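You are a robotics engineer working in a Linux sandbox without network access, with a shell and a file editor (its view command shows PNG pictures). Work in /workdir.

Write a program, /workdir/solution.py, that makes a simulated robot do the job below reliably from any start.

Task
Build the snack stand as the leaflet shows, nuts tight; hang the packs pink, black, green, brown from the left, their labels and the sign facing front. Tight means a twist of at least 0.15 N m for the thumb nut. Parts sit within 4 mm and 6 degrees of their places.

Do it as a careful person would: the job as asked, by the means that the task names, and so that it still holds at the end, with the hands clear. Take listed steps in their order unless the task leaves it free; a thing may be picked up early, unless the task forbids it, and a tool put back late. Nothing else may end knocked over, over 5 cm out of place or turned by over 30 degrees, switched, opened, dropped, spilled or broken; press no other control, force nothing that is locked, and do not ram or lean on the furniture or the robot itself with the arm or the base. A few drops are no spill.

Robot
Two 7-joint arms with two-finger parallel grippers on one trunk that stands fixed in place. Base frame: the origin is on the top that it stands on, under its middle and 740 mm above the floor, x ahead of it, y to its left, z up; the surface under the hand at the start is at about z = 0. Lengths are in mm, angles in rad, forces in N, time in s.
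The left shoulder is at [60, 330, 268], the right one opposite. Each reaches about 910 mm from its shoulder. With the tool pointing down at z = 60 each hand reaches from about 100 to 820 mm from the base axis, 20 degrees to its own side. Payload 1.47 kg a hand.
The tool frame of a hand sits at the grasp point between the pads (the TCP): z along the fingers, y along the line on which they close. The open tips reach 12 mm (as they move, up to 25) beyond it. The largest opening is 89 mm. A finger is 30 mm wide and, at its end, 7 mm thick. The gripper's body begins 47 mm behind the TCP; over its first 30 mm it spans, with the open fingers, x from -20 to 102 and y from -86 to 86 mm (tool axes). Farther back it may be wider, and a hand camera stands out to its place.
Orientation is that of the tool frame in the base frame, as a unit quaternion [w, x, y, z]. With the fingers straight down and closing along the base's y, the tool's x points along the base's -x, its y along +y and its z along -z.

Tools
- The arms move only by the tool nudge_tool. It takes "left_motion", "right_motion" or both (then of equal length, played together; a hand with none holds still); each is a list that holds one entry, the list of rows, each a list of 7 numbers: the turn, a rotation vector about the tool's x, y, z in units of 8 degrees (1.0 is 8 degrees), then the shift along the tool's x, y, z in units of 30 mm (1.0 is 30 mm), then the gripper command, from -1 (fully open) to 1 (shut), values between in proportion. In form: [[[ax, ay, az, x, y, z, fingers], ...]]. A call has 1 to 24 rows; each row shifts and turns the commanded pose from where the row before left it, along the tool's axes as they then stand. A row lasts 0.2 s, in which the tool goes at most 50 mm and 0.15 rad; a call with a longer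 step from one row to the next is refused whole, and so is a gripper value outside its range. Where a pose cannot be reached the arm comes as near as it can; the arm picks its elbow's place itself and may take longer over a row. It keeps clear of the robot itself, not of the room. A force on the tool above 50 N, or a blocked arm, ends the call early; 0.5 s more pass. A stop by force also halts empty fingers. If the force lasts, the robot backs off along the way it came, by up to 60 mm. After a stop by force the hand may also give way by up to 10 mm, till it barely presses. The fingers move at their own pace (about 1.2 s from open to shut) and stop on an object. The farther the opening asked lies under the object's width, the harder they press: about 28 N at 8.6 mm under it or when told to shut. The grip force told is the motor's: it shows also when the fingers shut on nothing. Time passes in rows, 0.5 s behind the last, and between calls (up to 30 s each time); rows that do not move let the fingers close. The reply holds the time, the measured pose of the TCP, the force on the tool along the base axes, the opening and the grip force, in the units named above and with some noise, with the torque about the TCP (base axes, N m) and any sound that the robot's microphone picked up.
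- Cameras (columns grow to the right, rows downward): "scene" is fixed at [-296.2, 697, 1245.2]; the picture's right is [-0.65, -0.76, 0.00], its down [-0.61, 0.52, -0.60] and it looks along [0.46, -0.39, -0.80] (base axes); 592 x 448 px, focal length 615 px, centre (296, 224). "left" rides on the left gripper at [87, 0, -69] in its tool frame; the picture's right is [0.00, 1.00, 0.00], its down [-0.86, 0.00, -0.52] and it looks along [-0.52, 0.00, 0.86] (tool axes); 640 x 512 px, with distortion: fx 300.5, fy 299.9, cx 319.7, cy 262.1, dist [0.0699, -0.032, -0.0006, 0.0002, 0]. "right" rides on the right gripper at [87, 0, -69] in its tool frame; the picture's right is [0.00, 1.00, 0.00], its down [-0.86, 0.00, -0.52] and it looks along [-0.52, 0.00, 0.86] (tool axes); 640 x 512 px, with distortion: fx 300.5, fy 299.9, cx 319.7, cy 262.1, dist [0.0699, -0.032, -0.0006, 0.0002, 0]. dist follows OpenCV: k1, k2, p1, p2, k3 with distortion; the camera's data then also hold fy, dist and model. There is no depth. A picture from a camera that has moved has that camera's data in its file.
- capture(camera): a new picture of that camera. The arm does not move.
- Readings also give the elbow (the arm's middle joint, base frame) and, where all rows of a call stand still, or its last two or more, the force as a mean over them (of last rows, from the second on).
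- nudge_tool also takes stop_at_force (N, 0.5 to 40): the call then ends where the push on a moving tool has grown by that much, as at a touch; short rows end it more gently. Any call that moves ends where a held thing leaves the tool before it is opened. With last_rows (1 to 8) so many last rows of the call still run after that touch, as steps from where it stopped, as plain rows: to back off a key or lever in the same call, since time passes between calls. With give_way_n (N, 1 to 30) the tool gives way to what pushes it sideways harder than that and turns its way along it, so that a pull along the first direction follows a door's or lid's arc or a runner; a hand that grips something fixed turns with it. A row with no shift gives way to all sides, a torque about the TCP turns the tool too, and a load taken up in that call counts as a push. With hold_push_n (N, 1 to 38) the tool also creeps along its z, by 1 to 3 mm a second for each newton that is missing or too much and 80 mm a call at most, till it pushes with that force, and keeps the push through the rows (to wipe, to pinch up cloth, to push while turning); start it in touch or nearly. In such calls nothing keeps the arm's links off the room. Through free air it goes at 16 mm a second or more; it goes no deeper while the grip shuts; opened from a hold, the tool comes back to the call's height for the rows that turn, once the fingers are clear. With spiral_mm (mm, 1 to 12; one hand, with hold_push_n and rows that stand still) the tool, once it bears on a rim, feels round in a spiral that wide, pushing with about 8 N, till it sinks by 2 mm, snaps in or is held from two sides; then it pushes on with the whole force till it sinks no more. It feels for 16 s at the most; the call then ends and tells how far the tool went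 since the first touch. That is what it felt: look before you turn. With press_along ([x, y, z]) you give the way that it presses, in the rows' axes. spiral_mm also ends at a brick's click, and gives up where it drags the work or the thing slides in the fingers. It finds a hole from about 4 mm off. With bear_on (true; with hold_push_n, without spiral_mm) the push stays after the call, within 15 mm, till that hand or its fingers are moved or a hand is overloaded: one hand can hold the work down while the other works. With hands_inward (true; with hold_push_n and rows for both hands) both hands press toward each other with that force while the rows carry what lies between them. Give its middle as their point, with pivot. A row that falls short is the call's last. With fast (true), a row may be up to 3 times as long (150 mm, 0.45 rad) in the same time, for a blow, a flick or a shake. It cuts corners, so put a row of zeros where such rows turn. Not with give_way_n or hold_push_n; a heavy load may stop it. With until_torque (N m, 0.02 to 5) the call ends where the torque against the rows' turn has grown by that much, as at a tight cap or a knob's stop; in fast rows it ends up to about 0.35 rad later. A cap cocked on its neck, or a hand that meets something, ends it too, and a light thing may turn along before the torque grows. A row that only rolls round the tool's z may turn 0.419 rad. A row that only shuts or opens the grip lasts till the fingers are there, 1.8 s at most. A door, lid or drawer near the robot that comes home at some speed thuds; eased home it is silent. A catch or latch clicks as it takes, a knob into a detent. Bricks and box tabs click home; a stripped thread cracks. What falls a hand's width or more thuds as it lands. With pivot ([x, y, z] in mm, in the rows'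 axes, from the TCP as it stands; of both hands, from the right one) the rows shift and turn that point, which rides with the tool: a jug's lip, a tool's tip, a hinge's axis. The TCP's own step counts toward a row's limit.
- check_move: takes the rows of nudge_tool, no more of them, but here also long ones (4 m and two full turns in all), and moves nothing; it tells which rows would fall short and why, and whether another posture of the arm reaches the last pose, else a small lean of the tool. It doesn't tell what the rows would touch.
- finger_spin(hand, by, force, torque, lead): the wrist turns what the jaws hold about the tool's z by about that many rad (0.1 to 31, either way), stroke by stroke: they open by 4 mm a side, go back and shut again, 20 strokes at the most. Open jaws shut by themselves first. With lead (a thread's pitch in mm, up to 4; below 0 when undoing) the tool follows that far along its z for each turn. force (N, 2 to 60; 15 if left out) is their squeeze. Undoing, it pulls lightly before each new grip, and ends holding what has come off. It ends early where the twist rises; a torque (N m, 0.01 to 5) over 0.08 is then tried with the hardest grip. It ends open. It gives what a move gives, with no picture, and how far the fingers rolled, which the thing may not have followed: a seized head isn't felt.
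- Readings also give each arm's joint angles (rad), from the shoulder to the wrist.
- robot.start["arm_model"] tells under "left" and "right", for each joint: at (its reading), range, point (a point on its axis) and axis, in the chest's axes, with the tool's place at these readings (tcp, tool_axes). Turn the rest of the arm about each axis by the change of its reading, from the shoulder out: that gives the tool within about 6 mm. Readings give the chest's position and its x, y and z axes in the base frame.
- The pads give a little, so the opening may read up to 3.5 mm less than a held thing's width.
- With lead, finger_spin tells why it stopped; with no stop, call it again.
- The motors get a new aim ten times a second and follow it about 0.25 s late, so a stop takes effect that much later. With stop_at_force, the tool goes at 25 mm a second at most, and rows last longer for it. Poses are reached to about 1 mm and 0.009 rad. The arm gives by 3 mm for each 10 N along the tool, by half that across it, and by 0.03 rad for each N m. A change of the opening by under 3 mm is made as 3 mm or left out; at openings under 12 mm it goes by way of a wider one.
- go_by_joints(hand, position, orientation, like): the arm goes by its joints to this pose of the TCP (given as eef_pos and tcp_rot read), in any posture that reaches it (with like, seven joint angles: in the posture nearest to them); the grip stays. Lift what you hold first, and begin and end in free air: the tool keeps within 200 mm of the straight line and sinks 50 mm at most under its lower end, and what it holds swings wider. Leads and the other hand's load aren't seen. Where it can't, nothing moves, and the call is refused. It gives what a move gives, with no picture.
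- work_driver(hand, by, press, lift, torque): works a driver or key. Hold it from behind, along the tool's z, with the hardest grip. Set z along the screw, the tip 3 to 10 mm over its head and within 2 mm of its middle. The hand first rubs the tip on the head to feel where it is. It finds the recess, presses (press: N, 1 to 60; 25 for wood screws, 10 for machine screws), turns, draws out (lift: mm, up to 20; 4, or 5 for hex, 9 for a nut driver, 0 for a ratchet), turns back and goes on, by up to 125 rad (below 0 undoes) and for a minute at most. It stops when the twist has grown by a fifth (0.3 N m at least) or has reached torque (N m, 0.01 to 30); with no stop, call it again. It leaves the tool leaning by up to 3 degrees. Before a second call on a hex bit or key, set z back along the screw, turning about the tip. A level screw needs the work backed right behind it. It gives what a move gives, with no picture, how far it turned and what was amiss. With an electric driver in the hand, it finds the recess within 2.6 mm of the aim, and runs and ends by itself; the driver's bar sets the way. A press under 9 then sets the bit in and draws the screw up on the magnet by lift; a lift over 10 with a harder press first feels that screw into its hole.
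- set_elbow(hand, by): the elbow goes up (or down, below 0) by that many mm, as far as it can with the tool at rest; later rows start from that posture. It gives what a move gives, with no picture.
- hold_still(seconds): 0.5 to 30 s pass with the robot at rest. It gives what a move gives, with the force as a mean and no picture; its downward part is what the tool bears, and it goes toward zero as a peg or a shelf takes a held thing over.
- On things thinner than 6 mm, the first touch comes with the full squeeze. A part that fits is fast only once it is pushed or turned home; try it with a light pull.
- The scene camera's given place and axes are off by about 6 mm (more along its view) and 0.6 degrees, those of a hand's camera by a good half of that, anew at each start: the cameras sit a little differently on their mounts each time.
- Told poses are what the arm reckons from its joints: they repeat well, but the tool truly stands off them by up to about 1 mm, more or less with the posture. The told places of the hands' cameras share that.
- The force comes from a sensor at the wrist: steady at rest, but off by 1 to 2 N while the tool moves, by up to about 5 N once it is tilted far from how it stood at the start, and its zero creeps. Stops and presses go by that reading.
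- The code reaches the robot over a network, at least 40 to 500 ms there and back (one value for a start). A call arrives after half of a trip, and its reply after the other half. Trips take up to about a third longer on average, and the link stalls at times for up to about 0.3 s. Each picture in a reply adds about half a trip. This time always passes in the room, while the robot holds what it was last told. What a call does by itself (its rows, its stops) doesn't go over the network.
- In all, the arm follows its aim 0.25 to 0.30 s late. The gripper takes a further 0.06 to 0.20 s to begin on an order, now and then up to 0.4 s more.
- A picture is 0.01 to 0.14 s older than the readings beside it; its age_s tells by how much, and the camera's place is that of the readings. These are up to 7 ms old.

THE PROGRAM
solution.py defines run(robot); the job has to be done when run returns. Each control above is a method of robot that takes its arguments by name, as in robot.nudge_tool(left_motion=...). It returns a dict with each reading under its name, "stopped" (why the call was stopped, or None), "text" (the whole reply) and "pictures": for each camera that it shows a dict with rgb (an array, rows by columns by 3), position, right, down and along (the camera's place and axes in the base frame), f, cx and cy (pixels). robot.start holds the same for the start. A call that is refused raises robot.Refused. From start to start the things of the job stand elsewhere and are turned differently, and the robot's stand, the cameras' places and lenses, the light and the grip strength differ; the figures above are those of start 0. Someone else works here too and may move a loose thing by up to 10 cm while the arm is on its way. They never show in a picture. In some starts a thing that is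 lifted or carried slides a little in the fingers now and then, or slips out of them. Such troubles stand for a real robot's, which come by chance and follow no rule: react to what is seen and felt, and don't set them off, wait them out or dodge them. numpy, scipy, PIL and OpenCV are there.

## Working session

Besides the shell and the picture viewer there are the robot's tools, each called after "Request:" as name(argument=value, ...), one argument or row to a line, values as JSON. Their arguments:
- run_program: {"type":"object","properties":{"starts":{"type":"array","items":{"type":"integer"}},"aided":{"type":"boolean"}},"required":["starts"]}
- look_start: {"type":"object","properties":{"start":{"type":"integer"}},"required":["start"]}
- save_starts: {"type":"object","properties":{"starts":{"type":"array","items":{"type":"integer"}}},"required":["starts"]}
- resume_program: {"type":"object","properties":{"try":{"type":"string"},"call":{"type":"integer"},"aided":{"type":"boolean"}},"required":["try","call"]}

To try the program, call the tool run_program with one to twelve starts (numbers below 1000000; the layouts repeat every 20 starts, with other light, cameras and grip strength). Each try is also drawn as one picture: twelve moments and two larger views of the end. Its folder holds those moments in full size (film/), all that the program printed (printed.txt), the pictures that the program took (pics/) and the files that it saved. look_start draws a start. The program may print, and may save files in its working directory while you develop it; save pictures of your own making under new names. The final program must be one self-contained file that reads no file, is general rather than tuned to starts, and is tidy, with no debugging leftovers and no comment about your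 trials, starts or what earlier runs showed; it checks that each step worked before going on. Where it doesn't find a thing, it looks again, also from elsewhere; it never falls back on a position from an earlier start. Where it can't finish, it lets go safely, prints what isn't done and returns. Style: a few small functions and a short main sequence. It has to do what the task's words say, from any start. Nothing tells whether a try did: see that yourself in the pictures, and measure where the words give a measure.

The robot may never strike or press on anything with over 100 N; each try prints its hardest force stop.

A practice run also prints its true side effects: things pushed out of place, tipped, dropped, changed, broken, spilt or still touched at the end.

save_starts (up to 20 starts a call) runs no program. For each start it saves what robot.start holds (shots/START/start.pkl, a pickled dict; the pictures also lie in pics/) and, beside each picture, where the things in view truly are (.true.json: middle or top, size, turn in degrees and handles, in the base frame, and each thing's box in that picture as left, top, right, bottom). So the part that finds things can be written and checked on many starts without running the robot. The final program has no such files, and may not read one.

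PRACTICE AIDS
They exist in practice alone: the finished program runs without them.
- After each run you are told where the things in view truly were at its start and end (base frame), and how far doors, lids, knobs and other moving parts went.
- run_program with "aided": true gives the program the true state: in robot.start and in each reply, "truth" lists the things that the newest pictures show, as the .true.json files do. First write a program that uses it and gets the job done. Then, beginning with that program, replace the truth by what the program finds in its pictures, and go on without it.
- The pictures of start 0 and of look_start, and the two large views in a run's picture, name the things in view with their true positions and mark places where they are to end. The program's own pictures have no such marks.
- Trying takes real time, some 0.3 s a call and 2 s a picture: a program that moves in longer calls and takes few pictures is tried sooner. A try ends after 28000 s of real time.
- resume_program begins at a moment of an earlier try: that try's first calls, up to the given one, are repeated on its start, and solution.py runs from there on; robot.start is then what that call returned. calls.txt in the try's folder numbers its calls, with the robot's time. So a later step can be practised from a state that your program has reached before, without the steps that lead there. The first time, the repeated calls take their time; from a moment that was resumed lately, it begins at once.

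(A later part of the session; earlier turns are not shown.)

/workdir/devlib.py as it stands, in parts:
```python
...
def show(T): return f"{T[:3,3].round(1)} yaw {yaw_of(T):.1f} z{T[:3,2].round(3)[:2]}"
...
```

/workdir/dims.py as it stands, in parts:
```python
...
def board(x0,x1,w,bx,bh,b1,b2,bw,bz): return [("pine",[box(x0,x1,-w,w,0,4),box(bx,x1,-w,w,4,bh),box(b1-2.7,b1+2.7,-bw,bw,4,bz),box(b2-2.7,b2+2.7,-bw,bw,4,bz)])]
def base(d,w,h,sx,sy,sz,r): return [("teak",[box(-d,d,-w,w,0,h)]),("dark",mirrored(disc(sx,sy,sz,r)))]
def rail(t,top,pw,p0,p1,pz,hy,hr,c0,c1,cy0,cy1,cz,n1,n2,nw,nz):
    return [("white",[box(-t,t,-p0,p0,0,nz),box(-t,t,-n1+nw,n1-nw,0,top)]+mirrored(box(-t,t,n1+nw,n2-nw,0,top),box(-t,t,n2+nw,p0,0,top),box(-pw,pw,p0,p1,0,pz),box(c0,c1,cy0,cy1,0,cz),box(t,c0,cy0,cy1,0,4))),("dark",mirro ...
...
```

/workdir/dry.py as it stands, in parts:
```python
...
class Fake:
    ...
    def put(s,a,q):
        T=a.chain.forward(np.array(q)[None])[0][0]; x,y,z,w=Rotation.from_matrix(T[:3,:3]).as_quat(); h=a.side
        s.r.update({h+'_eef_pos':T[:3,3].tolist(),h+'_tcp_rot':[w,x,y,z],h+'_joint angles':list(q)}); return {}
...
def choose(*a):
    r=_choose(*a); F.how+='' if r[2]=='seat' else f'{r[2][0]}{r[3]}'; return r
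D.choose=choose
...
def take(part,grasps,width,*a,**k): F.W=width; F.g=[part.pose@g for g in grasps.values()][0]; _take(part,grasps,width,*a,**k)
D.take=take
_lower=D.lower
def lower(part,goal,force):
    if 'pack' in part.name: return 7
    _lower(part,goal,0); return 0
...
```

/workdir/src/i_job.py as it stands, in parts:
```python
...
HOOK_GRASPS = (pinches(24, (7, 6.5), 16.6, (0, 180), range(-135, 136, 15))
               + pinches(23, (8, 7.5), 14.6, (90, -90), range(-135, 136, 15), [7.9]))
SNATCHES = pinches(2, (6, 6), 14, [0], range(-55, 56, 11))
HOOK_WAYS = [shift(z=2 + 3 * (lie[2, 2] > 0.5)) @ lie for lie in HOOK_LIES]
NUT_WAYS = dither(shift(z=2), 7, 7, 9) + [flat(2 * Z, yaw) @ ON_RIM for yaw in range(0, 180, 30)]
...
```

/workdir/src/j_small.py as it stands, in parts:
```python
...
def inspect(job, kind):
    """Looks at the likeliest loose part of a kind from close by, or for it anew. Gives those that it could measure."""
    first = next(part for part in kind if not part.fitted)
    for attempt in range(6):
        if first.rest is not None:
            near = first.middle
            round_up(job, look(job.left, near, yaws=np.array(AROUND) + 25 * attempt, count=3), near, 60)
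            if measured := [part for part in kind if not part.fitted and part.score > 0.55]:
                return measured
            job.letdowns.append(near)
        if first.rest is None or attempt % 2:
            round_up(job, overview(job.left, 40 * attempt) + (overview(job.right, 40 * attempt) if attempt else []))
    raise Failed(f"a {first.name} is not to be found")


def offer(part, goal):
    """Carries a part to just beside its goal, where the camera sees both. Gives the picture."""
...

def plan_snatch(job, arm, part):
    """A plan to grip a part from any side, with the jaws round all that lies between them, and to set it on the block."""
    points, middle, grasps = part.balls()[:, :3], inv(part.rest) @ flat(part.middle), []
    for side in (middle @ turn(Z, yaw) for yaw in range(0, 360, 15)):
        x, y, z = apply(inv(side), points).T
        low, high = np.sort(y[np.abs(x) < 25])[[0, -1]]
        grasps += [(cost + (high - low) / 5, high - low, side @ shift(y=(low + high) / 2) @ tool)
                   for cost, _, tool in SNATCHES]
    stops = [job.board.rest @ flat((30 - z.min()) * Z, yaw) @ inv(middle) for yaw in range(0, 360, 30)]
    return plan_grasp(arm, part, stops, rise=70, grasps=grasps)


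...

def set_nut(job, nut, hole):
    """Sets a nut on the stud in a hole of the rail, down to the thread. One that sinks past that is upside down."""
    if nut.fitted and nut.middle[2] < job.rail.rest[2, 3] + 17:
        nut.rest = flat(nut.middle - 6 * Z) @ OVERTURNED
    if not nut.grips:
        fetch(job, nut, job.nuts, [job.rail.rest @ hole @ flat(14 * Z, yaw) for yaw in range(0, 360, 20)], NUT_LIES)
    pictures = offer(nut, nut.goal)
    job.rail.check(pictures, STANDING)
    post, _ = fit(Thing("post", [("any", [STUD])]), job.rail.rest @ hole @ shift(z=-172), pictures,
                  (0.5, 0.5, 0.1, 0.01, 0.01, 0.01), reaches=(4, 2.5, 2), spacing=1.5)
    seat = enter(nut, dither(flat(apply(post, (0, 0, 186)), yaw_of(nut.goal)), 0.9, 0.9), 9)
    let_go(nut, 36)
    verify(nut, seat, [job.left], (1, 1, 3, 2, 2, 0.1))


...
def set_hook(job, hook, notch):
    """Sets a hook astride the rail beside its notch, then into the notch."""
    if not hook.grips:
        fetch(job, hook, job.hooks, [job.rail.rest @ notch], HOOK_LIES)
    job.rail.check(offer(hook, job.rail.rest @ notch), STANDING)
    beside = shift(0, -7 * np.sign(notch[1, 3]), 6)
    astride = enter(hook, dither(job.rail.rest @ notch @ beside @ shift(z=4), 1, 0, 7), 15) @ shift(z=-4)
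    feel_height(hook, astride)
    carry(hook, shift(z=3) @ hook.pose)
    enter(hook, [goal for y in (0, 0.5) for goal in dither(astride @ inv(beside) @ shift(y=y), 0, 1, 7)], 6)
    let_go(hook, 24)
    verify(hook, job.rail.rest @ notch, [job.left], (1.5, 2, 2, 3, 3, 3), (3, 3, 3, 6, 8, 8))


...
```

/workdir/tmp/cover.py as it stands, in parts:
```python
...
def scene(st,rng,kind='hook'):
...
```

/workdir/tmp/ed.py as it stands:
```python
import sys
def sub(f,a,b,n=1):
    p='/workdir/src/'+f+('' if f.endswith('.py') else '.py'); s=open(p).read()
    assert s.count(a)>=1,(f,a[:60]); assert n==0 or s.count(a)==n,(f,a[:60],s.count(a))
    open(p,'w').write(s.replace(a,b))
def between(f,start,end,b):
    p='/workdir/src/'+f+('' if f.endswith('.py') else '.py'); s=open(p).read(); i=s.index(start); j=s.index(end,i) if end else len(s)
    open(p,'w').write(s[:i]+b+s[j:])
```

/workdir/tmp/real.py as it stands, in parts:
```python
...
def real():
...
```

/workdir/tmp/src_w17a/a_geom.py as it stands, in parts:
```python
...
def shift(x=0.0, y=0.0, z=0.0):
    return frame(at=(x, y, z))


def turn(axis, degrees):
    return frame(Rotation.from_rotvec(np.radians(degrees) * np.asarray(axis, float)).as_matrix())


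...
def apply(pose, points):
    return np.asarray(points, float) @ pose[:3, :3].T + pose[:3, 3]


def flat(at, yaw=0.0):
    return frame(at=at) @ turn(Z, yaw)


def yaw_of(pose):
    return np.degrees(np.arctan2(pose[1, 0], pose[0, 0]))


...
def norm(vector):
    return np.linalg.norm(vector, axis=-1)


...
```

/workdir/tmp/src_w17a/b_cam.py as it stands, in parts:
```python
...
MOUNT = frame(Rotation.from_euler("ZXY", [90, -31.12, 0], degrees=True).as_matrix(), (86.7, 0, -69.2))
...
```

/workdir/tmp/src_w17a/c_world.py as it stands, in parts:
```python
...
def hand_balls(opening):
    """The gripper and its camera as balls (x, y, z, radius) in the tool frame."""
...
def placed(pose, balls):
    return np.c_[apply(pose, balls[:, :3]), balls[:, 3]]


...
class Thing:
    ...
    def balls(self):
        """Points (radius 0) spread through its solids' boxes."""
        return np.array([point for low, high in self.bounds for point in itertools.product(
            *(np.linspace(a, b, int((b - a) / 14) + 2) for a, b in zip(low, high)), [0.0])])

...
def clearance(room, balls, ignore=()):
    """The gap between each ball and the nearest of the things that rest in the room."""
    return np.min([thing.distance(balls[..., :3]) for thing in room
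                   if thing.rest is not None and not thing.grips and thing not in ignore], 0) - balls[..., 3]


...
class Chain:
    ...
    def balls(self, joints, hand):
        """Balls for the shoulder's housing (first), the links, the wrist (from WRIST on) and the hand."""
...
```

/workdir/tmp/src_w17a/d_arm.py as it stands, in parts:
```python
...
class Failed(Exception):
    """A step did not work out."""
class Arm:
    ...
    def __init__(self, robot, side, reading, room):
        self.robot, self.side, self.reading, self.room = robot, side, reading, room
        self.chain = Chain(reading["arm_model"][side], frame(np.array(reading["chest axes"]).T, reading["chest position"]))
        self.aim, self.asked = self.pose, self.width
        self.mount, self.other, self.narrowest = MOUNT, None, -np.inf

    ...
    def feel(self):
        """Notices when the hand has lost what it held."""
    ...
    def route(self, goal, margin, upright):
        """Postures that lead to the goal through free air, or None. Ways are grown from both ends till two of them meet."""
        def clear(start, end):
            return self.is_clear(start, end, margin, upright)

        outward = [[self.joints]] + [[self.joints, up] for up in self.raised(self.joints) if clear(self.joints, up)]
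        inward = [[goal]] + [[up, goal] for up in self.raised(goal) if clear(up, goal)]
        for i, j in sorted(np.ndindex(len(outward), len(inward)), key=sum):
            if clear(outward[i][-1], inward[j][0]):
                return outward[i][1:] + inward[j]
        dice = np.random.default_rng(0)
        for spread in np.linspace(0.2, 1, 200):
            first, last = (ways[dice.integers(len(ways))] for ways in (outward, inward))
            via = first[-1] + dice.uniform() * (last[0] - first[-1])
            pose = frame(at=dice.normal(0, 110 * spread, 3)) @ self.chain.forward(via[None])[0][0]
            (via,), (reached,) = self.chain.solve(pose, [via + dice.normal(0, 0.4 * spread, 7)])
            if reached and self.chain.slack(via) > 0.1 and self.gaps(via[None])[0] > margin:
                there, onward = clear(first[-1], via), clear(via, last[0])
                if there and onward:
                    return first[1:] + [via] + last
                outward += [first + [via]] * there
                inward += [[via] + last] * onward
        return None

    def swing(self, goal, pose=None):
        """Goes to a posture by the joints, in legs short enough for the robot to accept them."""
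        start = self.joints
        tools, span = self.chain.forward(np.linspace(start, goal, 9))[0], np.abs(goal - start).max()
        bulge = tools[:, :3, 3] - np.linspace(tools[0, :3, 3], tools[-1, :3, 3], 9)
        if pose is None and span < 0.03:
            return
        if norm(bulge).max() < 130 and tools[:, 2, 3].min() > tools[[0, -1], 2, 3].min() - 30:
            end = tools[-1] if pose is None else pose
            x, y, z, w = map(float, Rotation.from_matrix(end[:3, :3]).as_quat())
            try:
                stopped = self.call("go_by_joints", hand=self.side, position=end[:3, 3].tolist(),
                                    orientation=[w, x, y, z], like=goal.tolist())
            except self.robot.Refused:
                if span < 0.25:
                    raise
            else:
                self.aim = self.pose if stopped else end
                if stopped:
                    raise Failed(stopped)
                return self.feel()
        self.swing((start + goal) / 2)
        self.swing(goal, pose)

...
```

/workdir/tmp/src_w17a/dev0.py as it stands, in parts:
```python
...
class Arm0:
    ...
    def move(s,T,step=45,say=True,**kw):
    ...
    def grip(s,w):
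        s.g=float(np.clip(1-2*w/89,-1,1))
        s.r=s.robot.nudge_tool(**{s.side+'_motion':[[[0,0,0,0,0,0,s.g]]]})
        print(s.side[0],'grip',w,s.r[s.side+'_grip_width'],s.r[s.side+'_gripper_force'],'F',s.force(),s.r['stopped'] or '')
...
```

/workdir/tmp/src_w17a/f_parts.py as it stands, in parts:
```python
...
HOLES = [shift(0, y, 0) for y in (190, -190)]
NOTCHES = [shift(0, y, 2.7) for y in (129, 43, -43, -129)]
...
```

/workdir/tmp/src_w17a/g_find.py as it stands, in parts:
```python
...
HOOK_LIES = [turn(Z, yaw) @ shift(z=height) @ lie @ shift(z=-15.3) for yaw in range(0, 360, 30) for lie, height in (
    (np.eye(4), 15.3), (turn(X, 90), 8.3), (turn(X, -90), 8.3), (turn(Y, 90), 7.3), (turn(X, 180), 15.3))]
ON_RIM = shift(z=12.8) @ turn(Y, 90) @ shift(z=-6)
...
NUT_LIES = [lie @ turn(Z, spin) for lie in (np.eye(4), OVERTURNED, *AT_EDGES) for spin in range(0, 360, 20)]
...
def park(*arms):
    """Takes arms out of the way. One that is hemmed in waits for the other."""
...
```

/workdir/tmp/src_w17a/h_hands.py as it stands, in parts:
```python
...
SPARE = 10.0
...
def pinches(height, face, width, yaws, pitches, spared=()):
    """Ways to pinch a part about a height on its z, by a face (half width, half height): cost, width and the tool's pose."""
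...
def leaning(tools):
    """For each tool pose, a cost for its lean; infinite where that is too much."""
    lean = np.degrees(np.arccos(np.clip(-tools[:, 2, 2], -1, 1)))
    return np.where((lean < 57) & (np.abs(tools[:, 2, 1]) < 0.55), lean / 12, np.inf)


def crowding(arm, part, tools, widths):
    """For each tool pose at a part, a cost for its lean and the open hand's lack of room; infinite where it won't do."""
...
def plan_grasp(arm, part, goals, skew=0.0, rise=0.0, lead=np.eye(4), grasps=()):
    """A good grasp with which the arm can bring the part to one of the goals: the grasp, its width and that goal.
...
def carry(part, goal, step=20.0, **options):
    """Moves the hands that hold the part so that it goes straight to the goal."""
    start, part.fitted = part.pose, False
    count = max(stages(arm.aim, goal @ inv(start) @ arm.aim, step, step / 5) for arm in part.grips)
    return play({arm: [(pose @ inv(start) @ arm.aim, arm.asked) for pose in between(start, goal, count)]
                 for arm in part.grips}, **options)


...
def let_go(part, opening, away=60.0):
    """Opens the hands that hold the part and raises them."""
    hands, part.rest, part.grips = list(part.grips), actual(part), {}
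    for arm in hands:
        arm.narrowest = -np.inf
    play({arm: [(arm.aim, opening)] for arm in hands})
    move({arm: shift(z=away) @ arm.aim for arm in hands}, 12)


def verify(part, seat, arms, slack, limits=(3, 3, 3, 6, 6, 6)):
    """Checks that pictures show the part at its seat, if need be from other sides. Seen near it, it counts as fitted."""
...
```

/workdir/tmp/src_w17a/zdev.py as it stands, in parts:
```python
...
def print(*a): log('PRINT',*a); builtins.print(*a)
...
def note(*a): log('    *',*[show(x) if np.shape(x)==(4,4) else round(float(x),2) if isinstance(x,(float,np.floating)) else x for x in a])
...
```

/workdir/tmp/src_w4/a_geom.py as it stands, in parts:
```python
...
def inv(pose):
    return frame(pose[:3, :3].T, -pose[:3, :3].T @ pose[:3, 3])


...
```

```bash
cd /workdir; cat > tmp/e1.py <<'E'
from ed import *
between('j_small','def plan_snatch(','def set_nut(','''def plan_fetch(job, arm, measured, seats, lies):
    """One of the measured parts and a plan for it: to a seat, else onto the posts' block, to be taken anew from there."""
    small = job.nuts + job.hooks + [job.walls]
    for skew, aim, part in itertools.product((0, 7, -7, 14, -14), ("seat", "upright", "lying", "as it is"), measured):
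        stops = [job.board.rest @ shift(z=30) @ lie for lie in lies]
        stops = [stop for stop in stops if clearance(small, placed(stop, part.balls()), [part]).min() > 3]
        lying = [stop for stop in stops if (abs(stop[2, 2]) < 0.1 if part in job.nuts else stop[1, 2] > 0.8)]
        lies_so = part.middle[2] > 33 and (abs(part.rest[2, 2]) < 0.3 if part in job.nuts else part.rest[1, 2] > 0.7)
        goals = {"seat": seats if skew == 0 else [], "upright": [stop for stop in stops if stop[2, 2] > 0.9],
                 "lying": [] if lies_so else lying,
                 "as it is": [stop for stop in stops if part.fitted and stop[:3, 2] @ part.rest[:3, 2] > 0.9]}[aim]
        if goals and (plan := plan_grasp(arm, part, goals, skew, rise=70)):
            return part, aim, skew, plan
    return None


def plan_snatch(job, arm, measured, *_):
    """The like for a grip from any side, with the jaws round all that lies between them: it leads onto the block."""
    for part in measured:
        points, middle, grasps = part.balls()[:, :3], inv(part.rest) @ flat(part.middle), []
        for side in (middle @ turn(Z, yaw) for yaw in range(0, 360, 15)):
            x, y, z = apply(inv(side), points).T
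            low, high = np.sort(y[np.abs(x) < 25])[[0, -1]]
            grasps += [(cost + (high - low) / 5, high - low, side @ shift(y=(low + high) / 2) @ tool)
                       for cost, _, tool in SNATCHES]
        stops = [job.board.rest @ flat((30 - z.min()) * Z, yaw) @ inv(middle) for yaw in range(0, 360, 30)]
        if plan := plan_grasp(arm, part, stops, rise=70, grasps=grasps):
            return part, "anyhow", 0, plan
    return None


def choose(job, measured, seats, lies):
    """The hand that is to take one of the measured parts, and its plan. The left hand and a proper grasp come first."""
    for planner, arm in itertools.product((plan_fetch, plan_snatch), job.arms):
        park(arm.other)
        arm.grip(measured[0].grasps[0][1] + SPARE)
        if found := planner(job, arm, measured, seats, lies):
            note("plan", arm.side, *found[1:3], found[3][1], found[0].rest @ found[3][0], found[3][2] @ found[3][0])
            return arm, *found
    job.letdowns += [part.middle for part in measured]
    raise Failed(f"there is no room to grasp a {measured[0].name}")


def fetch(job, part, kind, seats, lies):
    """Takes a part that sits amiss, or a loose one of its kind, so that it can go to one of the seats: then its goal.

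    A nut's faces look alike, so one that was set down on the way keeps the pose that it was given."""
    for stops in range(5):
        park(job.right)
        measured = [part] if part.fitted or stops and kind is job.nuts else inspect(job, kind)
        arm, chosen, aim, skew, (grasp, width, part.goal) = choose(job, measured, seats, lies)
        part.rest, chosen.rest = chosen.rest, part.rest
        take(part, {arm: grasp @ turn(Z, skew)}, width, width + SPARE, (2, 2, 0.1, 1, 1, 3),
             leeway=width - 10 if aim == "anyhow" else 2)
        part.grips[arm] = inv(grasp)
        carry(part, shift(z=24) @ part.pose, 4)
        carry(part, shift(z=46) @ part.pose, 30)
        if aim == "seat":
            return
        offer(part, part.goal)
        carry(part, shift(z=15) @ part.goal)
        lower(part, part.goal, 2.5)
        let_go(part, width + SPARE)
        part.rest = part.goal
    raise Failed(f"the {part.name} can't be turned as needed")


''')
sub('j_small','''    let_go(nut, 36)
    verify(nut, seat, [job.left], (1, 1, 3, 2, 2, 0.1))''','''    verify(nut, seat, let_go(nut, 36), (1, 1, 3, 2, 2, 0.1))''')
sub('j_small','''    let_go(hook, 24)
    verify(hook, job.rail.rest @ notch, [job.left], (1.5''','''    verify(hook, job.rail.rest @ notch, let_go(hook, 24), (1.5''')
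sub('h_hands','''    """Opens the hands that hold the part and raises them."""''','''    """Opens the hands that hold the part, raises them and tells which they are."""''')
sub('h_hands','''    move({arm: shift(z=away) @ arm.aim for arm in hands}, 12)
''','''    move({arm: shift(z=away) @ arm.aim for arm in hands}, 12)
    return hands
''')
# way back
sub('d_arm','self.mount, self.other, self.narrowest = MOUNT, None, -np.inf','self.mount, self.other, self.narrowest, self.trail = MOUNT, None, -np.inf, []')
sub('d_arm','''        """Postures that lead to the goal through free air, or None. Ways are grown from both ends till two of them meet."""''','''        """Postures that lead to the goal through free air, or None.

        Ways are grown from both ends till two of them meet. Failing that, the arm goes back as it came."""''')
sub('d_arm','''                inward += [[via] + last] * onward
        return None
''','''                inward += [[via] + last] * onward
        back = [self.joints]
        for posture in (posture for posture in self.trail[:-13:-1] if clear(back[-1], posture)):
            back.append(posture)
            if last := next((last for last in inward[:15] if clear(posture, last[0])), None):
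                return back[1:] + last
        return None
''')
sub('d_arm','''                    raise Failed(stopped)
                return self.feel()''','''                    raise Failed(stopped)
                self.trail.append(goal)
                return self.feel()''')
sub('k_main','for attempt in range(6):','for attempt in range(8):')
E
PYTHONPATH=tmp python tmp/e1.py; cat dry.py | head -34; sed -n 48,100p dry.py; cat dryall
```

```text
# kinematic dry run with stubbed vision: ./py dry.py steps starts...   (steps like 0,1,2 or all)
import sys,devlib as D
from devlib import *
class Refused(Exception): pass
class Fake:
    Refused=Refused
    def __init__(s,job): s.job=job; s.r=job.left.reading; s.r['stopped']=None; s.worst=(99,''); s.n=0; s.slack=9
    def put(s,a,q):
        T=a.chain.forward(np.array(q)[None])[0][0]; x,y,z,w=Rotation.from_matrix(T[:3,:3]).as_quat(); h=a.side
        s.r.update({h+'_eef_pos':T[:3,3].tolist(),h+'_tcp_rot':[w,x,y,z],h+'_joint angles':list(q)}); return {}
    def go_by_joints(s,hand,position,orientation,like): s.n+=1; return s.put(getattr(s.job,hand),like)
    def nudge_tool(s,**k):
        arms=[a for a in s.job.arms if a.side+'_motion' in k]; T={a:a.aim for a in arms}
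        for i in range(len(k[arms[0].side+'_motion'][0])):
            for a in arms:
                r=k[a.side+'_motion'][0][i]; assert norm(r[3:6])*30<50 and norm(r[:3])*8<(24 if abs(r[2])>0.99*norm(r[:3]) else 8.6),r
                T[a]=T[a]@twist(np.r_[np.array(r[3:6])*30,np.array(r[:3])*8]); q,ok=a.chain.solve(T[a],a.joints[None]); s.put(a,q[0])
                s.slack=min(s.slack,a.chain.slack(q[0]) if ok[0] else -9)
                s.r[a.side+'_grip_width']=max((1-r[6])/2*89,s.W)
        for a in arms:
            b=a.chain.balls(a.joints[None],hand_balls(a.width))[0]; o=a.other.chain.balls(a.other.joints[None],hand_balls(a.other.width))[0]
            g=(cdist(b[:,:3],o[:,:3])-b[:,3:]-o[:,3]).min(); s.worst=min(s.worst,(round(g),'other arm'))
            for t in s.job.room:
                if t.rest is not None and not t.grips and t is not s.part and t.name!='clutter': s.worst=min(s.worst,(round(clearance([t],b).min()),t.name))
        return {}
Arm.capture=lambda s:None
Part.check=lambda *a,**k:None
Part.spot=lambda *a,**k:True
def round_up(job,pictures,near=None,reach=0):
    for kind in (job.nuts,job.hooks):
        loose=[p for p in kind if not p.fitted]; R=[p.rest for p in loose if p.rest is not None]
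        R.sort(key=lambda r:sum(norm(apply(r,kind[0].core)-l)<15 for l in job.letdowns))
        for p,r in zip(loose,R+[None]*4): p.rest=r; p.score=0 if r is None else 0.8 if near is not None and norm(p.middle-near)<75 else 0.5
D.round_up=round_up
    _lower(part,goal,0); return 0
D.lower=lower
_look=D.look
def look(*a,**k):
    r=_look(*a,**k); F.views.append(len(r)); return r
D.look=look
_run_down=D.run_down
def run_down(arm):
    start=arm.aim
    for a in (-23,23,0): arm.move(start@turn(Z,a))
    return 0.3
D.run_down=run_down
LAST=[]
_travel=Arm.travel
def travel(s,pose,then=(),**k): LAST[:]=[s,pose,then]; return _travel(s,pose,then,**k)
Arm.travel=travel
def near(a,q):
    b=a.chain.balls(q[None],a.balls())[0]
    return [(t.name,round(clearance([t],b).min())) for t in a.room if t.rest is not None and not t.grips and clearance([t],b).min()<20]
def why(a,pose,then):
    q=a.chain.postures(pose); c=a.choices(pose,then)
    return f"\n    from {a.pose[:3,3].round()} {a.joints} gap {a.gaps(a.joints[None]).round()} {near(a,a.joints)} raised {len(a.raised(a.joints))}\n    to {pose[:3,3].round()} z{pose[:3,2]} postures {len(q)} plain {len(a.choices(pose))} choices {len(c)} "+(f"{c[0]} {near(a,c[0])} raised {len(a.raised(c[0]))}" if len(c) else f"{a.gaps(q).round() if len(q) else ''}")
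D.calibrate=lambda *a:MOUNT.copy()
want=range(16) if sys.argv[1]=='all' else eval('['+sys.argv[1]+']')
for st in map(int,sys.argv[2:]):
    job=layout(st,np.random.default_rng(1)); F=Fake(job); F.W=0; t0=time.time(); out=[]
    t=[t for t in truth(st) if 'notched' in t['name']][0]; job.rail.rest=tpose(t,14)@shift(-6)
    for p,S in zip(job.posts,POST_STANDS): p.rest=job.board.rest@S
    for p in job.nuts+job.hooks:
        if p.rest is not None: settle(job,p)
    for a in job.arms: a.robot=F; F.put(a,a.joints); a.aim=a.pose
    if -1 in want:
        r=pickle.load(open(f'/workdir/shots/{st}/start.pkl','rb')); F.part=None; F.views=[]; wall=job.side_wall.rest; job.clutter.rest=shift(z=202)
        for a in job.arms: F.put(a,r[a.side+'_joint angles']); a.aim=a.pose
        g0=[round(a.gaps(a.joints[None])[0]) for a in job.arms]
        try: overview(job.left); overview(job.right); job.side_wall.rest=wall
        except Failed as e: print(st,e,F.views,why(*LAST)); continue
        look(job.right,np.mean([p.rest[:3,3] for p in job.packs if p.rest is not None],0)-6.5*Z,280,40,np.array([180,0,150,30,-150,-30])); q=job.right.joints; park(job.right)
        out.append(f'survey{F.views} {g0} {q.round(1)} n{F.n} wall{wall[1,3]:.0f}'); job.clutter.rest=shift(z=58)
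    for k,(step,part,*args) in enumerate(D.steps(job)):
        F.part=part; F.worst=(99,''); F.slack=9; F.views=[]; F.how=''
        if k in want and part.rest is not None:
            try:
              try: step(job,part,*args)
              except Failed as e:
                if 'no room' not in str(e): raise
                F.how+='NOROOM'; round_up(job,None); step(job,part,*args)
              out.append(f"{k}:{F.how}L{np.degrees(np.arcsin(-F.g[1,2])):.0f} {F.worst[0]}{F.worst[1][:4]}"+(f" slack{F.slack:.2f}" if F.slack<0.1 else '')+(f" v{F.views}" if F.views and min(F.views)<(1 if k>10 else 2) else ''))
            except Failed as e: out.append(f"{k}:FAILED {e} {why(*LAST)}"); break
        elif step.__name__!='tighten':
            part.fitted=True
            part.rest={'set_post':lambda:job.base.rest@args[0]@shift(z=-30),'set_rail':lambda:job.base.rest@shift(22.5,0,178),'set_nut':lambda:job.rail.rest@args[0]@shift(z=8),'set_hook':lambda:job.rail.rest@args[0],'set_pack':lambda:args[0].rest@shift(-25,0,2.7),'set_sign':lambda:job.rail.rest@SLOT}[step.__name__]()
    print(st,*out,f'{time.time()-t0:.0f}s',flush=True)
#!/bin/bash
cd /workdir; ./py dry.py $1 0 1 2 3 4 5 6 7 8 9 > tmp/dry_0.txt 2>&1 & ./py dry.py $1 10 11 12 13 14 15 16 17 18 19 > tmp/dry_1.txt 2>&1; wait; cat tmp/dry_0.txt tmp/dry_1.txt
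```

```bash
cd /workdir; cat > tmp/e1.py <<'E'
from ed import *
sub('j_small','''        lying = [stop for stop in stops if (abs(stop[2, 2]) < 0.1 if part in job.nuts else stop[1, 2] > 0.8)]
        lies_so = part.middle[2] > 33 and (abs(part.rest[2, 2]) < 0.3 if part in job.nuts else part.rest[1, 2] > 0.7)
''','''        if part in job.nuts:
            lying = [stop for stop in stops if abs(stop[2, 2]) < 0.1]
            lies_so = any(norm((stop - part.rest)[:3, 3]) < 8 for stop in lying)
        else:
            lying, lies_so = [stop for stop in stops if stop[1, 2] > 0.8], part.middle[2] > 33 and part.rest[1, 2] > 0.7
''')
E
PYTHONPATH=tmp python tmp/e1.py
cat > tmp/drops.py <<'E'
# offline: whole set_hook / set_nut (with retries) from dropped poses, stubbed vision. ./py tmp/drops.py real|over|hook|nut a b
import sys; sys.path.insert(0,'tmp')
import real as RR, cover as CV
src=open('dry.py').read(); exec(src[:src.index('want=')].replace("F.how+='' if r[2]=='seat' else f'{r[2][0]}{r[3]}'","F.how+=f' {r[0].side[0]}:{r[2]}{r[3] or str()}'"))
def go(tag,job,part,step,arg):
    global F
    F=Fake(job); F.W=0; F.part=part; F.views=[]; F.how=''; t0=time.time()
    for a in job.arms: a.robot=F; F.put(a,a.joints); a.aim=a.pose; a.asked=36
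    for k in range(2):
        try: step(job,part,arg); res='OK'; break
        except Failed as e:
            res=f'FAILED {e}'; F.how+=' !'
            if not part.grips: break
            carry(part,shift(z=45)@part.pose,4)
    if res=='OK':
        try: park(*job.arms)
        except Failed as e: res+=' NOPARK'
    print(tag,res,F.how,F.worst,f'{time.time()-t0:.0f}s',flush=True)
mode,a,b=sys.argv[1],int(sys.argv[2]),int(sys.argv[3])
if mode=='real':
    for k,(run,job,part) in enumerate(RR.real()):
        if a<=k<b:
            K=job.hooks if part in job.hooks else job.nuts; n=sum(p.fitted for p in K); K[n].rest,part.rest=part.rest,K[n].rest if K[n] is not part else part.rest
            go(run+' '+part.name,job,K[n],*((set_hook,NOTCHES[n]) if K is job.hooks else (set_nut,HOLES[n])))
else:
  for seed in range(a,b):
    rng=np.random.default_rng(seed); st=seed%20; job,part,n=CV.scene(st,rng,'hook' if mode=='hook' else 'nut'); h=1
    if mode=='over':
        h=seed//20%2; part=job.nuts[h]
        for p,H in zip(job.nuts,HOLES): p.rest=job.rail.rest@H@shift(z=8 if p is part else 14); p.fitted=True
    tag=f'{seed} {(part.middle-job.base.rest[:3,3]).round()} abs{part.middle[:2].round()}'
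    go(tag,job,part,*((set_hook,NOTCHES[n]) if mode=='hook' else (set_nut,HOLES[h])))
E
(./py tmp/drops.py real 0 6 > tmp/o1.txt 2>&1 & ./py tmp/drops.py over 20 40 > tmp/o2.txt 2>&1; wait); cat tmp/o1.txt tmp/o2.txt
```

```text
056_start102 hook FAILED something is between the left fingers  l:anyhow ! (2, 'base') 5s
056_start102 hook FAILED the hook can't be turned as needed  r:anyhow l:anyhow l:anyhow l:anyhow l:anyhow ! (2, 'sign') 18s
056_start106 hook FAILED the hook can't be turned as needed  l:anyhow l:anyhow l:anyhow l:anyhow l:anyhow ! (1, 'sign') 14s
056_start113 thumb nut FAILED there is no room to grasp a thumb nut  ! (42, 'base') 7s
056_start116 thumb nut OK  l:anyhow l:anyhow l:anyhow l:lying l:seat (-3, 'rail') 18s
056_start100 thumb nut OK  l:anyhow l:lying l:seat (-3, 'rail') 7s
20 [  -4. -191.  192.] abs[ 222. -197.] OK  l:lying l:seat (-3, 'rail') 2s
21 [  29. -189.  192.] abs[ 263. -257.] OK  l:lying l:seat (-3, 'rail') 2s
22 [  29. -189.  192.] abs[ 310. -322.] OK  l:lying l:seat (-3, 'rail') 2s
23 [  29. -189.  192.] abs[ 314. -240.] OK  l:lying l:seat (-3, 'rail') 2s
24 [  -1. -191.  192.] abs[ 280. -260.] OK  l:lying l:seat (-3, 'rail') 2s
25 [  29. -189.  192.] abs[ 257. -166.] OK  l:lying l:seat (-1, 'rail') 1s
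26 [  45. -186.  192.] abs[ 271. -215.] OK  l:lying l:seat (-3, 'rail') 2s
27 [   9. -191.  192.] abs[ 251. -203.] OK  l:lying l:seat (-3, 'rail') 2s
28 [  16. -191.  192.] abs[ 259. -322.] OK  l:lying l:seat (-3, 'rail') 2s
29 [  19. -190.  192.] abs[ 263. -216.] OK  l:lying l:seat (-3, 'rail') 2s
30 [   9. -191.  192.] abs[ 232. -180.] OK  l:lying l:seat (-3, 'rail') 2s
31 [  19. -190.  192.] abs[ 240. -260.] OK  l:lying l:seat (-3, 'rail') 2s
32 [  22. -190.  192.] abs[ 328. -198.] OK  l:lying l:seat (-1, 'rail') 1s
33 [  13. -191.  192.] abs[ 252. -186.] OK  l:lying l:seat (0, 'rail') 1s
34 [-32. 189. 192.] abs[217. 103.] OK  l:lying l:seat (-1, 'rail') 1s
35 [  19. -190.  192.] abs[ 268. -207.] OK  l:lying l:seat (-1, 'rail') 2s
36 [  19. -190.  192.] abs[ 318. -294.] OK  l:lying l:seat (-3, 'rail') 2s
37 [  13. -191.  192.] abs[ 287. -267.] OK  l:lying l:seat (-3, 'rail') 2s
38 [  39. -187.  192.] abs[ 273. -314.] OK  l:lying l:seat (-3, 'rail') 2s
39 [  19. -190.  192.] abs[ 290. -132.] OK  l:lying l:seat (-1, 'rail') 1s
```

```bash
cd /workdir; python - <<'E'
s=open('dry.py').read()
s=s.replace("_lower=D.lower\n","_let_go=D.let_go\ndef let_go(*a): F.W=0; return _let_go(*a)\nD.let_go=let_go\n_lower=D.lower\n")
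open('dry.py','w').write(s)
E
cat > tmp/ud.py <<'E'
import sys; sys.path.insert(0,'tmp')
import cover as CV
from devlib import *
for st in map(int,sys.argv[2:]):
    job,part,n=CV.scene(st,np.random.default_rng(st),sys.argv[1]); job.left.reading['left_grip_width']=26; out=[]
    if sys.argv[1]=='hook': seats,lies,ways=[job.rail.rest@NOTCHES[n]],HOOK_LIES,HOOK_LIES[1:5]
    else: seats,lies,ways=[job.rail.rest@HOLES[1]@flat(14*Z,y) for y in range(0,360,20)],NUT_LIES,[ON_RIM]
    for w,way in enumerate(ways):
        row=''
        for yaw in range(0,360,30):
            part.rest=job.board.rest@flat(30*Z,yaw)@way; r=plan_fetch(job,job.left,[part],seats,lies); row+=r[1][0] if r else '-'
        out.append(row)
    print(st,job.board.rest[:2,3].round(),round(yaw_of(job.board.rest)),*out,flush=True)
E
(./py tmp/ud.py hook 2 6 0 > tmp/o1.txt 2>&1 & ./py tmp/ud.py nut 16 0 2 7 > tmp/o2.txt 2>&1; wait); cat tmp/o1.txt tmp/o2.txt
```

```text
2 [462. 175.] 0 sulllusslsll uululluulllu llssslsllssl ------------
6 [426. 304.] -10 sslllussslss ssslsssslllu lluuuuluuuul ------------
0 [416. 338.] -3 sulllussslsl ssslslsulllu lluuuululuul ------------
16 [474. 202.] 0 --sssllllls-
0 [416. 338.] -3 --lsss-slss-
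2 [462. 175.] 0 --sss-lllss-
7 [412. 325.] 0 --ssss--lss-
```

```bash
cd /workdir; sed -n 69,92p src/c_world.py; cat > tmp/ud2.py <<'E'
import sys; sys.path.insert(0,'tmp')
import cover as CV
from devlib import *
job,part,n=CV.scene(6,np.random.default_rng(6),'hook'); arm=job.left; arm.reading['left_grip_width']=26
stops=[job.board.rest@shift(z=30)@l for l in HOOK_LIES]; lying=[s for s in stops if s[1,2]>0.8]
for yaw in (0,90,180,270):
    part.rest=job.board.rest@flat(30*Z,yaw)@HOOK_LIES[4]
    costs,widths,grasps=map(np.array,zip(*part.grasps)); tools=part.rest@grasps
    usable=np.isfinite(leaning(tools)+np.min([leaning(g@grasps) for g in lying],0)); idx=np.flatnonzero(usable)
    c=crowding(arm,part,tools[idx],widths[idx]); idx=idx[np.isfinite(c)]
    E=np.array([crowding(arm,part,np.array(lying)@grasps[i],[widths[i]]*len(lying)).min() for i in idx])
    print(yaw,np.isfinite(leaning(tools)).sum(),usable.sum(),len(idx),np.isfinite(E).sum(),len(lying))
    for i in idx[:3]: print('   ',widths[i],show(grasps[i]),[round(clearance([job.board],placed(g@grasps[i],hand_balls(widths[i]+10))).min(),1) for g in lying])
E
./py tmp/ud2.py
```

```text
def finger_solids(opening):
    """The fingers, their links and the gripper's body, in the tool frame."""
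    gap, tip = opening / 2, tip_reach(opening)
    root = box(-15, 15, gap + 3, gap + 20, tip - 52, tip - 39)
    return [box(-38, 38, -60, 60, -150, -66)] + mirrored(
        box(-16, 16, gap, gap + 7, tip - 39, tip), box(-11, 11, gap + 7, gap + 13.5, tip - 50, tip - 13),
        joined(root, box(-15, 15, gap + 12, gap + 34, tip - 69, tip - 55)), joined(root, box(-15, 15, 12, 44, -90, -70)))


def hand_balls(opening):
    """The gripper and its camera as balls (x, y, z, radius) in the tool frame."""
    gap, tip = opening / 2, tip_reach(opening)
    swing = np.arcsin((gap - 8.9) / 55)
    side = [(x, gap + y, tip - z, 1.0) for x in (-15, -7.5, 0, 7.5, 15) for y in (1, 6) for z in (1, 7, 14, 24, 37)]
    side += [(x, gap + 9.5, tip - z, 4.0) for x in (-7, 7) for z in (16, 26, 36)]
    side += [(x, gap + y, tip - z, 9.0) for x in (-8, 8) for y, z in ((12, 46), (19, 54), (26, 62))]
    side += [(0, 35 + length * np.sin(swing + lead), length * np.cos(swing + lead) - 92, 7.0)
             for length, lead in ((51, 0.2), (51, 0.42), (39, 0.42))]
    side += [(x, y, -59, 13.0) for x in (-9, 21) for y in (14, 40)]
    side += [(5, 25, -85, 30.0), (2, 18, -120, 38.0), (93, 4, -80, 21.0), (-44, 10, -92, 17.0), (-44, 10, -110, 17.0)]
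    middle = [(0, 0, -150, 46.0), (68, 0, -100, 12.0), (50, 0, -115, 12.0)]
    return np.array(side + [(x, -y, z, r) for x, y, z, r in side] + middle)


0 364 214 10 0 6
    16.6 [-15.6   0.   -0. ] yaw 0.0 z[0.71 0.  ] [np.float64(-15.6), np.float64(-18.0), np.float64(-5.6), np.float64(-5.6), np.float64(-15.5), np.float64(-14.2)]
    16.6 [-12.4   0.   -1.1] yaw 0.0 z[0.71 0.  ] [np.float64(-15.5), np.float64(-18.0), np.float64(-7.7), np.float64(-8.8), np.float64(-15.5), np.float64(-15.5)]
    16.6 [-11.3   0.   -0. ] yaw 0.0 z[0.71 0.  ] [np.float64(-15.5), np.float64(-18.0), np.float64(-7.7), np.float64(-9.8), np.float64(-15.5), np.float64(-15.5)]
90 364 214 12 0 6
    16.6 [-15.6   0.   -0. ] yaw 0.0 z[0.71 0.  ] [np.float64(-15.6), np.float64(-18.0), np.float64(-5.6), np.float64(-5.6), np.float64(-15.5), np.float64(-14.2)]
    16.6 [-12.4   0.   -1.1] yaw 0.0 z[0.71 0.  ] [np.float64(-15.5), np.float64(-18.0), np.float64(-7.7), np.float64(-8.8), np.float64(-15.5), np.float64(-15.5)]
    16.6 [-11.3   0.   -0. ] yaw 0.0 z[0.71 0.  ] [np.float64(-15.5), np.float64(-18.0), np.float64(-7.7), np.float64(-9.8), np.float64(-15.5), np.float64(-15.5)]
180 364 214 0 0 6
270 364 214 12 0 6
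    16.6 [-15.6   0.   -0. ] yaw 0.0 z[0.71 0.  ] [np.float64(-15.6), np.float64(-18.0), np.float64(-5.6), np.float64(-5.6), np.float64(-15.5), np.float64(-14.2)]
    16.6 [-12.4   0.   -1.1] yaw 0.0 z[0.71 0.  ] [np.float64(-15.5), np.float64(-18.0), np.float64(-7.7), np.float64(-8.8), np.float64(-15.5), np.float64(-15.5)]
    16.6 [-11.3   0.   -0. ] yaw 0.0 z[0.71 0.  ] [np.float64(-15.5), np.float64(-18.0), np.float64(-7.7), np.float64(-9.8), np.float64(-15.5), np.float64(-15.5)]
```

```bash
cd /workdir; cat > tmp/e1.py <<'E'
from ed import *
sub('j_small','''inv(middle) for yaw in range(0, 360, 30)]
''','''inv(middle) for yaw in range(0, 360, 30)]
        stops = [stop for stop in stops if abs(stop[1, 2]) > 0.8] or [stop for stop in stops if stop[0, 0] >= 0]
''')
sub('i_job','''range(-135, 136, 15), [7.9]))
''','''range(-135, 136, 15), [7.9])
               + [(cost + 5, *grasp) for cost, *grasp in pinches(11, (7, 8), 16.6, (0, 180), (-135, 135))])  # upside down
''')
E
PYTHONPATH=tmp python tmp/e1.py; sed -i 's/ways=\[job.rail.rest@NOTCHES\[n\]\],HOOK_LIES,HOOK_LIES\[1:5\]/ways=[job.rail.rest@NOTCHES[n]],HOOK_LIES,HOOK_LIES[4:5]/' tmp/ud.py; (./py tmp/ud.py hook 2 6 0 13 9 > tmp/o1.txt 2>&1 & ./py tmp/drops.py real 0 6 > tmp/o2.txt 2>&1; wait); cat tmp/o1.txt tmp/o2.txt; ./py tmp/ud2.py | cut -c1-90
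```

```text
2 [462. 175.] 0 l--ll---lll-
6 [426. 304.] -10 -llll---llll
0 [416. 338.] -3 -l-ll---llll
13 [412. 325.] 0 ---ll---llll
9 [438. 306.] -6 -l-ll---llll
056_start102 hook OK  l:anyhow l:lying l:seat (1, 'rail') 12s
056_start102 hook OK  r:anyhow l:lying l:seat (1, 'rail') 12s
056_start106 hook OK  l:anyhow l:lying l:seat (1, 'rail') 9s
056_start113 thumb nut FAILED there is no room to grasp a thumb nut  ! (42, 'base') 8s
056_start116 thumb nut OK  l:anyhow l:lying l:seat (-3, 'rail') 11s
056_start100 thumb nut OK  l:anyhow l:lying l:seat (-3, 'rail') 8s
0 672 368 122 7 6
    16.6 [-15.6   0.   -0. ] yaw 0.0 z[0.71 0.  ] [np.float64(-15.6), np.float64(-18.0), n
    16.6 [-12.4   0.   -1.1] yaw 0.0 z[0.71 0.  ] [np.float64(-15.5), np.float64(-18.0), n
    16.6 [-11.3   0.   -0. ] yaw 0.0 z[0.71 0.  ] [np.float64(-15.5), np.float64(-18.0), n
90 672 368 128 8 6
    16.6 [-15.6   0.   -0. ] yaw 0.0 z[0.71 0.  ] [np.float64(-15.6), np.float64(-18.0), n
    16.6 [-12.4   0.   -1.1] yaw 0.0 z[0.71 0.  ] [np.float64(-15.5), np.float64(-18.0), n
    16.6 [-11.3   0.   -0. ] yaw 0.0 z[0.71 0.  ] [np.float64(-15.5), np.float64(-18.0), n
180 672 368 0 0 6
270 672 368 128 8 6
    16.6 [-15.6   0.   -0. ] yaw 0.0 z[0.71 0.  ] [np.float64(-15.6), np.float64(-18.0), n
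    16.6 [-12.4   0.   -1.1] yaw 0.0 z[0.71 0.  ] [np.float64(-15.5), np.float64(-18.0), n
    16.6 [-11.3   0.   -0. ] yaw 0.0 z[0.71 0.  ] [np.float64(-15.5), np.float64(-18.0), n
```

```bash
cd /workdir; cat > tmp/e1.py <<'E'
from ed import *
sub('j_small','''        stops = [stop for stop in stops if abs(stop[1, 2]) > 0.8] or [stop for stop in stops if stop[0, 0] >= 0]
        if plan := plan_grasp(arm, part, stops, rise=70, grasps=grasps):''','''        stops.sort(key=lambda stop: stop[1, 0] - stop[0, 0] / 2 - 4 * abs(stop[1, 2]))  # the handiest for the next grasp
        if plan := plan_grasp(arm, part, stops[:4], rise=70, grasps=grasps):''')
E
PYTHONPATH=tmp python tmp/e1.py; (timeout 560 ./py tmp/drops.py hook 0 120 > tmp/o1.txt 2>&1 & timeout 560 ./py tmp/drops.py nut 0 100 > tmp/o2.txt 2>&1; wait); for f in tmp/o1.txt tmp/o2.txt; do wc -l $f; grep -c " OK " $f; grep -v " OK  l:seat (\| OK  l:[a-z]* l:seat (" $f | cut -c1-170; done
```

```text
93 tmp/o1.txt
77
1 [-13.  40.  29.] abs[221. -28.] FAILED the left hand can't reach the hook  l:lying ! (8, 'rail') 10s
3 [146. 109.   8.] abs[431.  58.] FAILED the left hand can't reach the hook  l:lying ! (42, 'base') 11s
5 [13. 16. 30.] abs[241.  39.] OK  l:anyhow l:upright l:seat (1, 'base') 6s
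6 [-0. -4. 30.] abs[226. -33.] FAILED the right hand can't reach the hook  r:lying ! (33, 'walls') 5s
7 [145.  48.   7.] abs[387.  36.] OK  l:anyhow l:upright l:seat (2, 'parts board') 6s
9 [ -89. -197.   15.] abs[ 155. -223.] OK  r:lying l:upright l:seat (2, 'parts board') 7s
10 [110. 246.  12.] abs[333. 257.] OK  l:lying l:upright l:seat (2, 'parts board') 3s
11 [ 8. 71. 30.] abs[229.   1.] FAILED the left hand can't reach the hook  l:lying ! (4, 'walls') 5s
16 [-80. -16.   8.] abs[ 219. -120.] OK  l:lying l:upright l:seat (1, 'base') 5s
17 [13. 27. 30.] abs[287. -49.] OK  r:lying-14 l:seat (2, 'base') 7s
18 [ -20. -156.   30.] abs[ 214. -283.] FAILED the left hand can't reach the hook  l:anyhow ! (25, 'rail') 12s
20 [ 95. -57.   8.] abs[321. -63.] OK  l:lying l:upright l:seat (2, 'parts board') 4s
22 [99. 43.  8.] abs[380. -90.] OK  l:lying l:upright l:seat (2, 'parts board') 4s
23 [ -69. -140.    8.] abs[ 216. -191.] OK  l:lying-7 l:seat (2, 'base') 3s
24 [ 170. -154.    8.] abs[ 451. -223.] OK  l:lying7 l:upright l:seat (2, 'parts board') 9s
25 [-109.  -98.    8.] abs[119. -75.] OK  l:lying l:upright l:seat (2, 'parts board') 6s
26 [ -35. -164.   30.] abs[ 191. -193.] OK  l:lying l:upright l:seat (2, 'parts board') 12s
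27 [188. 219.   8.] abs[430. 207.] OK  l:lying l:upright l:seat (2, 'parts board') 4s
28 [141. -25.  15.] abs[ 384. -156.] OK  l:anyhow l:lying l:upright l:seat (2, 'parts board') 9s
30 [  27. -151.   30.] abs[ 250. -140.] OK  l:anyhow l:upright l:seat (1, 'base') 6s
31 [205. 174.   8.] abs[426. 104.] OK  l:lying l:upright l:seat (2, 'parts board') 4s
34 [210. 283.   8.] abs[459. 197.] OK  l:anyhow l:upright l:seat (1, 'leaflet') 5s
35 [181. 230.   8.] abs[430. 213.] OK  l:lying l:upright l:seat (2, 'parts board') 4s
37 [ 204. -166.    8.] abs[ 478. -242.] OK  l:anyhow l:upright l:seat (2, 'parts board') 9s
39 [-12. 107.  30.] abs[259. 165.] OK  l:lying l:upright l:seat (2, 'base') 6s
41 [155. 250.   8.] abs[389. 182.] OK  l:lying l:upright l:seat (2, 'parts board') 4s
43 [-104.  245.    8.] abs[181. 194.] OK  l:lying l:upright l:seat (2, 'parts board') 4s
45 [105. 133.   7.] abs[333. 156.] OK  l:lying l:upright l:seat (1, 'parts board') 4s
46 [-85. -56.  15.] abs[141. -85.] OK  l:anyhow l:lying l:upright l:seat (2, 'parts board') 10s
49 [163.   9.   8.] abs[407. -17.] FAILED the left hand can't reach the hook  l:lying ! (17, 'hook') 12s
50 [157.  90.   7.] abs[380. 101.] OK  l:lying l:upright l:seat (2, 'parts board') 4s
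51 [-41. 227.   7.] abs[180. 157.] FAILED the left hand can't reach the hook  l:anyhow ! (16, 'thumb nut') 11s
52 [177.  51.   8.] abs[482.  43.] FAILED the left hand can't reach the hook  l:anyhow ! (23, 'hook') 16s
54 [-82.  41.   8.] abs[167. -45.] OK  l:lying l:upright l:seat (2, 'parts board') 4s
55 [78. 69.  7.] abs[327.  52.] FAILED there is no room to grasp a hook  ! (33, 'rail') 6s
56 [  5. 112.  29.] abs[304.   8.] FAILED the left hand can't reach the hook  l:anyhow ! (18, 'rail') 16s
57 [-1.  9. 29.] abs[273. -67.] FAILED the left hand can't reach the hook  l:anyhow ! (23, 'hook') 16s
58 [-32. -90.  37.] abs[ 202. -217.] FAILED the left hand can't reach the hook  l:lying ! (29, 'rail') 13s
59 [  11. -101.   30.] abs[282. -43.] FAILED the left hand can't reach the hook  l:lying ! (34, 'rail') 11s
60 [-103.  101.    8.] abs[123.  95.] OK  l:lying l:upright l:seat (2, 'parts board') 5s
62 [155. -75.   8.] abs[ 436. -208.] FAILED the left hand can't reach the hook  l:lying14 ! (8, 'rail') 10s
64 [  90. -120.    8.] abs[ 371. -189.] OK  l:lying l:upright l:seat (2, 'parts board') 4s
65 [ 80. -52.   8.] abs[308. -29.] OK  l:lying7 l:upright l:seat (1, 'sign') 4s
66 [ 112. -161.   15.] abs[ 338. -190.] OK  l:anyhow l:lying l:seat (1, 'rail') 7s
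68 [ -53. -113.   30.] abs[ 190. -244.] FAILED the left hand can't reach the hook  l:anyhow ! (42, 'base') 13s
69 [ 43. 233.   8.] abs[287. 207.] OK  l:anyhow l:upright l:seat (1, 'parts board') 6s
74 [71. 78.  8.] abs[320.  -8.] OK  l:lying l:upright l:seat (2, 'parts board') 3s
76 [108. 182.  15.] abs[407.  78.] OK  l:anyhow l:lying l:seat (1, 'rail') 7s
77 [133. 120.  15.] abs[407.  44.] OK  l:anyhow l:lying l:seat (1, 'rail') 7s
78 [ 56. 244.  15.] abs[290. 117.] OK  l:lying l:upright l:seat (2, 'parts board') 6s
79 [ -82. -133.    8.] abs[189. -75.] OK  l:lying7 l:upright l:seat (1, 'base') 4s
82 [ 53. 223.   8.] abs[334.  90.] OK  l:anyhow l:upright l:seat (-1, 'parts board') 9s
84 [-41.   3.  30.] abs[240. -66.] OK  l:anyhow l:upright l:seat (1, 'base') 12s
85 [-53.  78.  30.] abs[175. 101.] OK  l:lying l:upright l:seat (2, 'base') 6s
86 [-54. 126.  30.] abs[172.  97.] FAILED the right hand can't reach the hook  r:anyhow ! (42, 'base') 11s
88 [110. 151.   8.] abs[353.  20.] OK  l:lying l:upright l:seat (2, 'parts board') 4s
90 [108.  75.   8.] abs[331.  86.] OK  l:lying l:upright l:seat (2, 'parts board') 5s
92 [-86. -14.   8.] abs[219. -22.] OK  l:lying l:upright l:seat (2, 'parts board') 4s
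100 tmp/o2.txt
86
5 [13. 16. 28.] abs[241.  39.] FAILED the left hand can't reach the thumb nut  l:seat ! (11, 'walls') 7s
9 [  45. -165.   28.] abs[ 289. -191.] OK  l:lying7 l:seat (-3, 'rail') 5s
13 [21. 74. 28.] abs[260.  79.] FAILED the left hand can't reach the thumb nut  l:seat ! (42, 'base') 11s
17 [13. 27. 28.] abs[287. -49.] FAILED the left hand can't reach the thumb nut  l:seat ! (40, 'rail') 12s
18 [ -20. -156.   28.] abs[ 214. -283.] FAILED the left hand can't reach the thumb nut  l:seat ! (23, 'rail') 6s
32 [73. -0.  6.] abs[378.  -8.] FAILED there is no room to grasp a thumb nut  ! (35, 'rail') 16s
47 [199. -30.   6.] abs[441. -42.] FAILED there is no room to grasp a thumb nut  ! (38, 'sign') 16s
48 [ -43. -144.   28.] abs[ 200. -275.] FAILED the left hand can't reach the thumb nut  l:seat ! (29, 'rail') 11s
49 [189. 101.   6.] abs[433.  75.] FAILED there is no room to grasp a thumb nut  ! (35, 'rail') 16s
52 [74. 75.  6.] abs[379.  67.] FAILED there is no room to grasp a thumb nut  ! (28, 'rail') 18s
54 [-82.  41.   6.] abs[167. -45.] FAILED the left hand can't reach the thumb nut  l:seat ! (11, 'rail') 9s
59 [  11. -101.   28.] abs[282. -43.] FAILED the left hand can't reach the thumb nut  l:seat ! (31, 'rail') 11s
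62 [155. -75.   6.] abs[ 436. -208.] FAILED the left hand can't reach the thumb nut  l:seat ! (42, 'base') 11s
82 [ -85. -145.    6.] abs[ 196. -278.] FAILED the left hand can't reach the thumb nut  l:seat ! (14, 'rail') 9s
89 [ 184. -120.    6.] abs[ 428. -146.] OK  r:seat (0, 'sign') 9s
93 [ 29. 151.  28.] abs[268. 156.] FAILED there is no room to grasp a thumb nut  ! (28, 'rail') 17s
```

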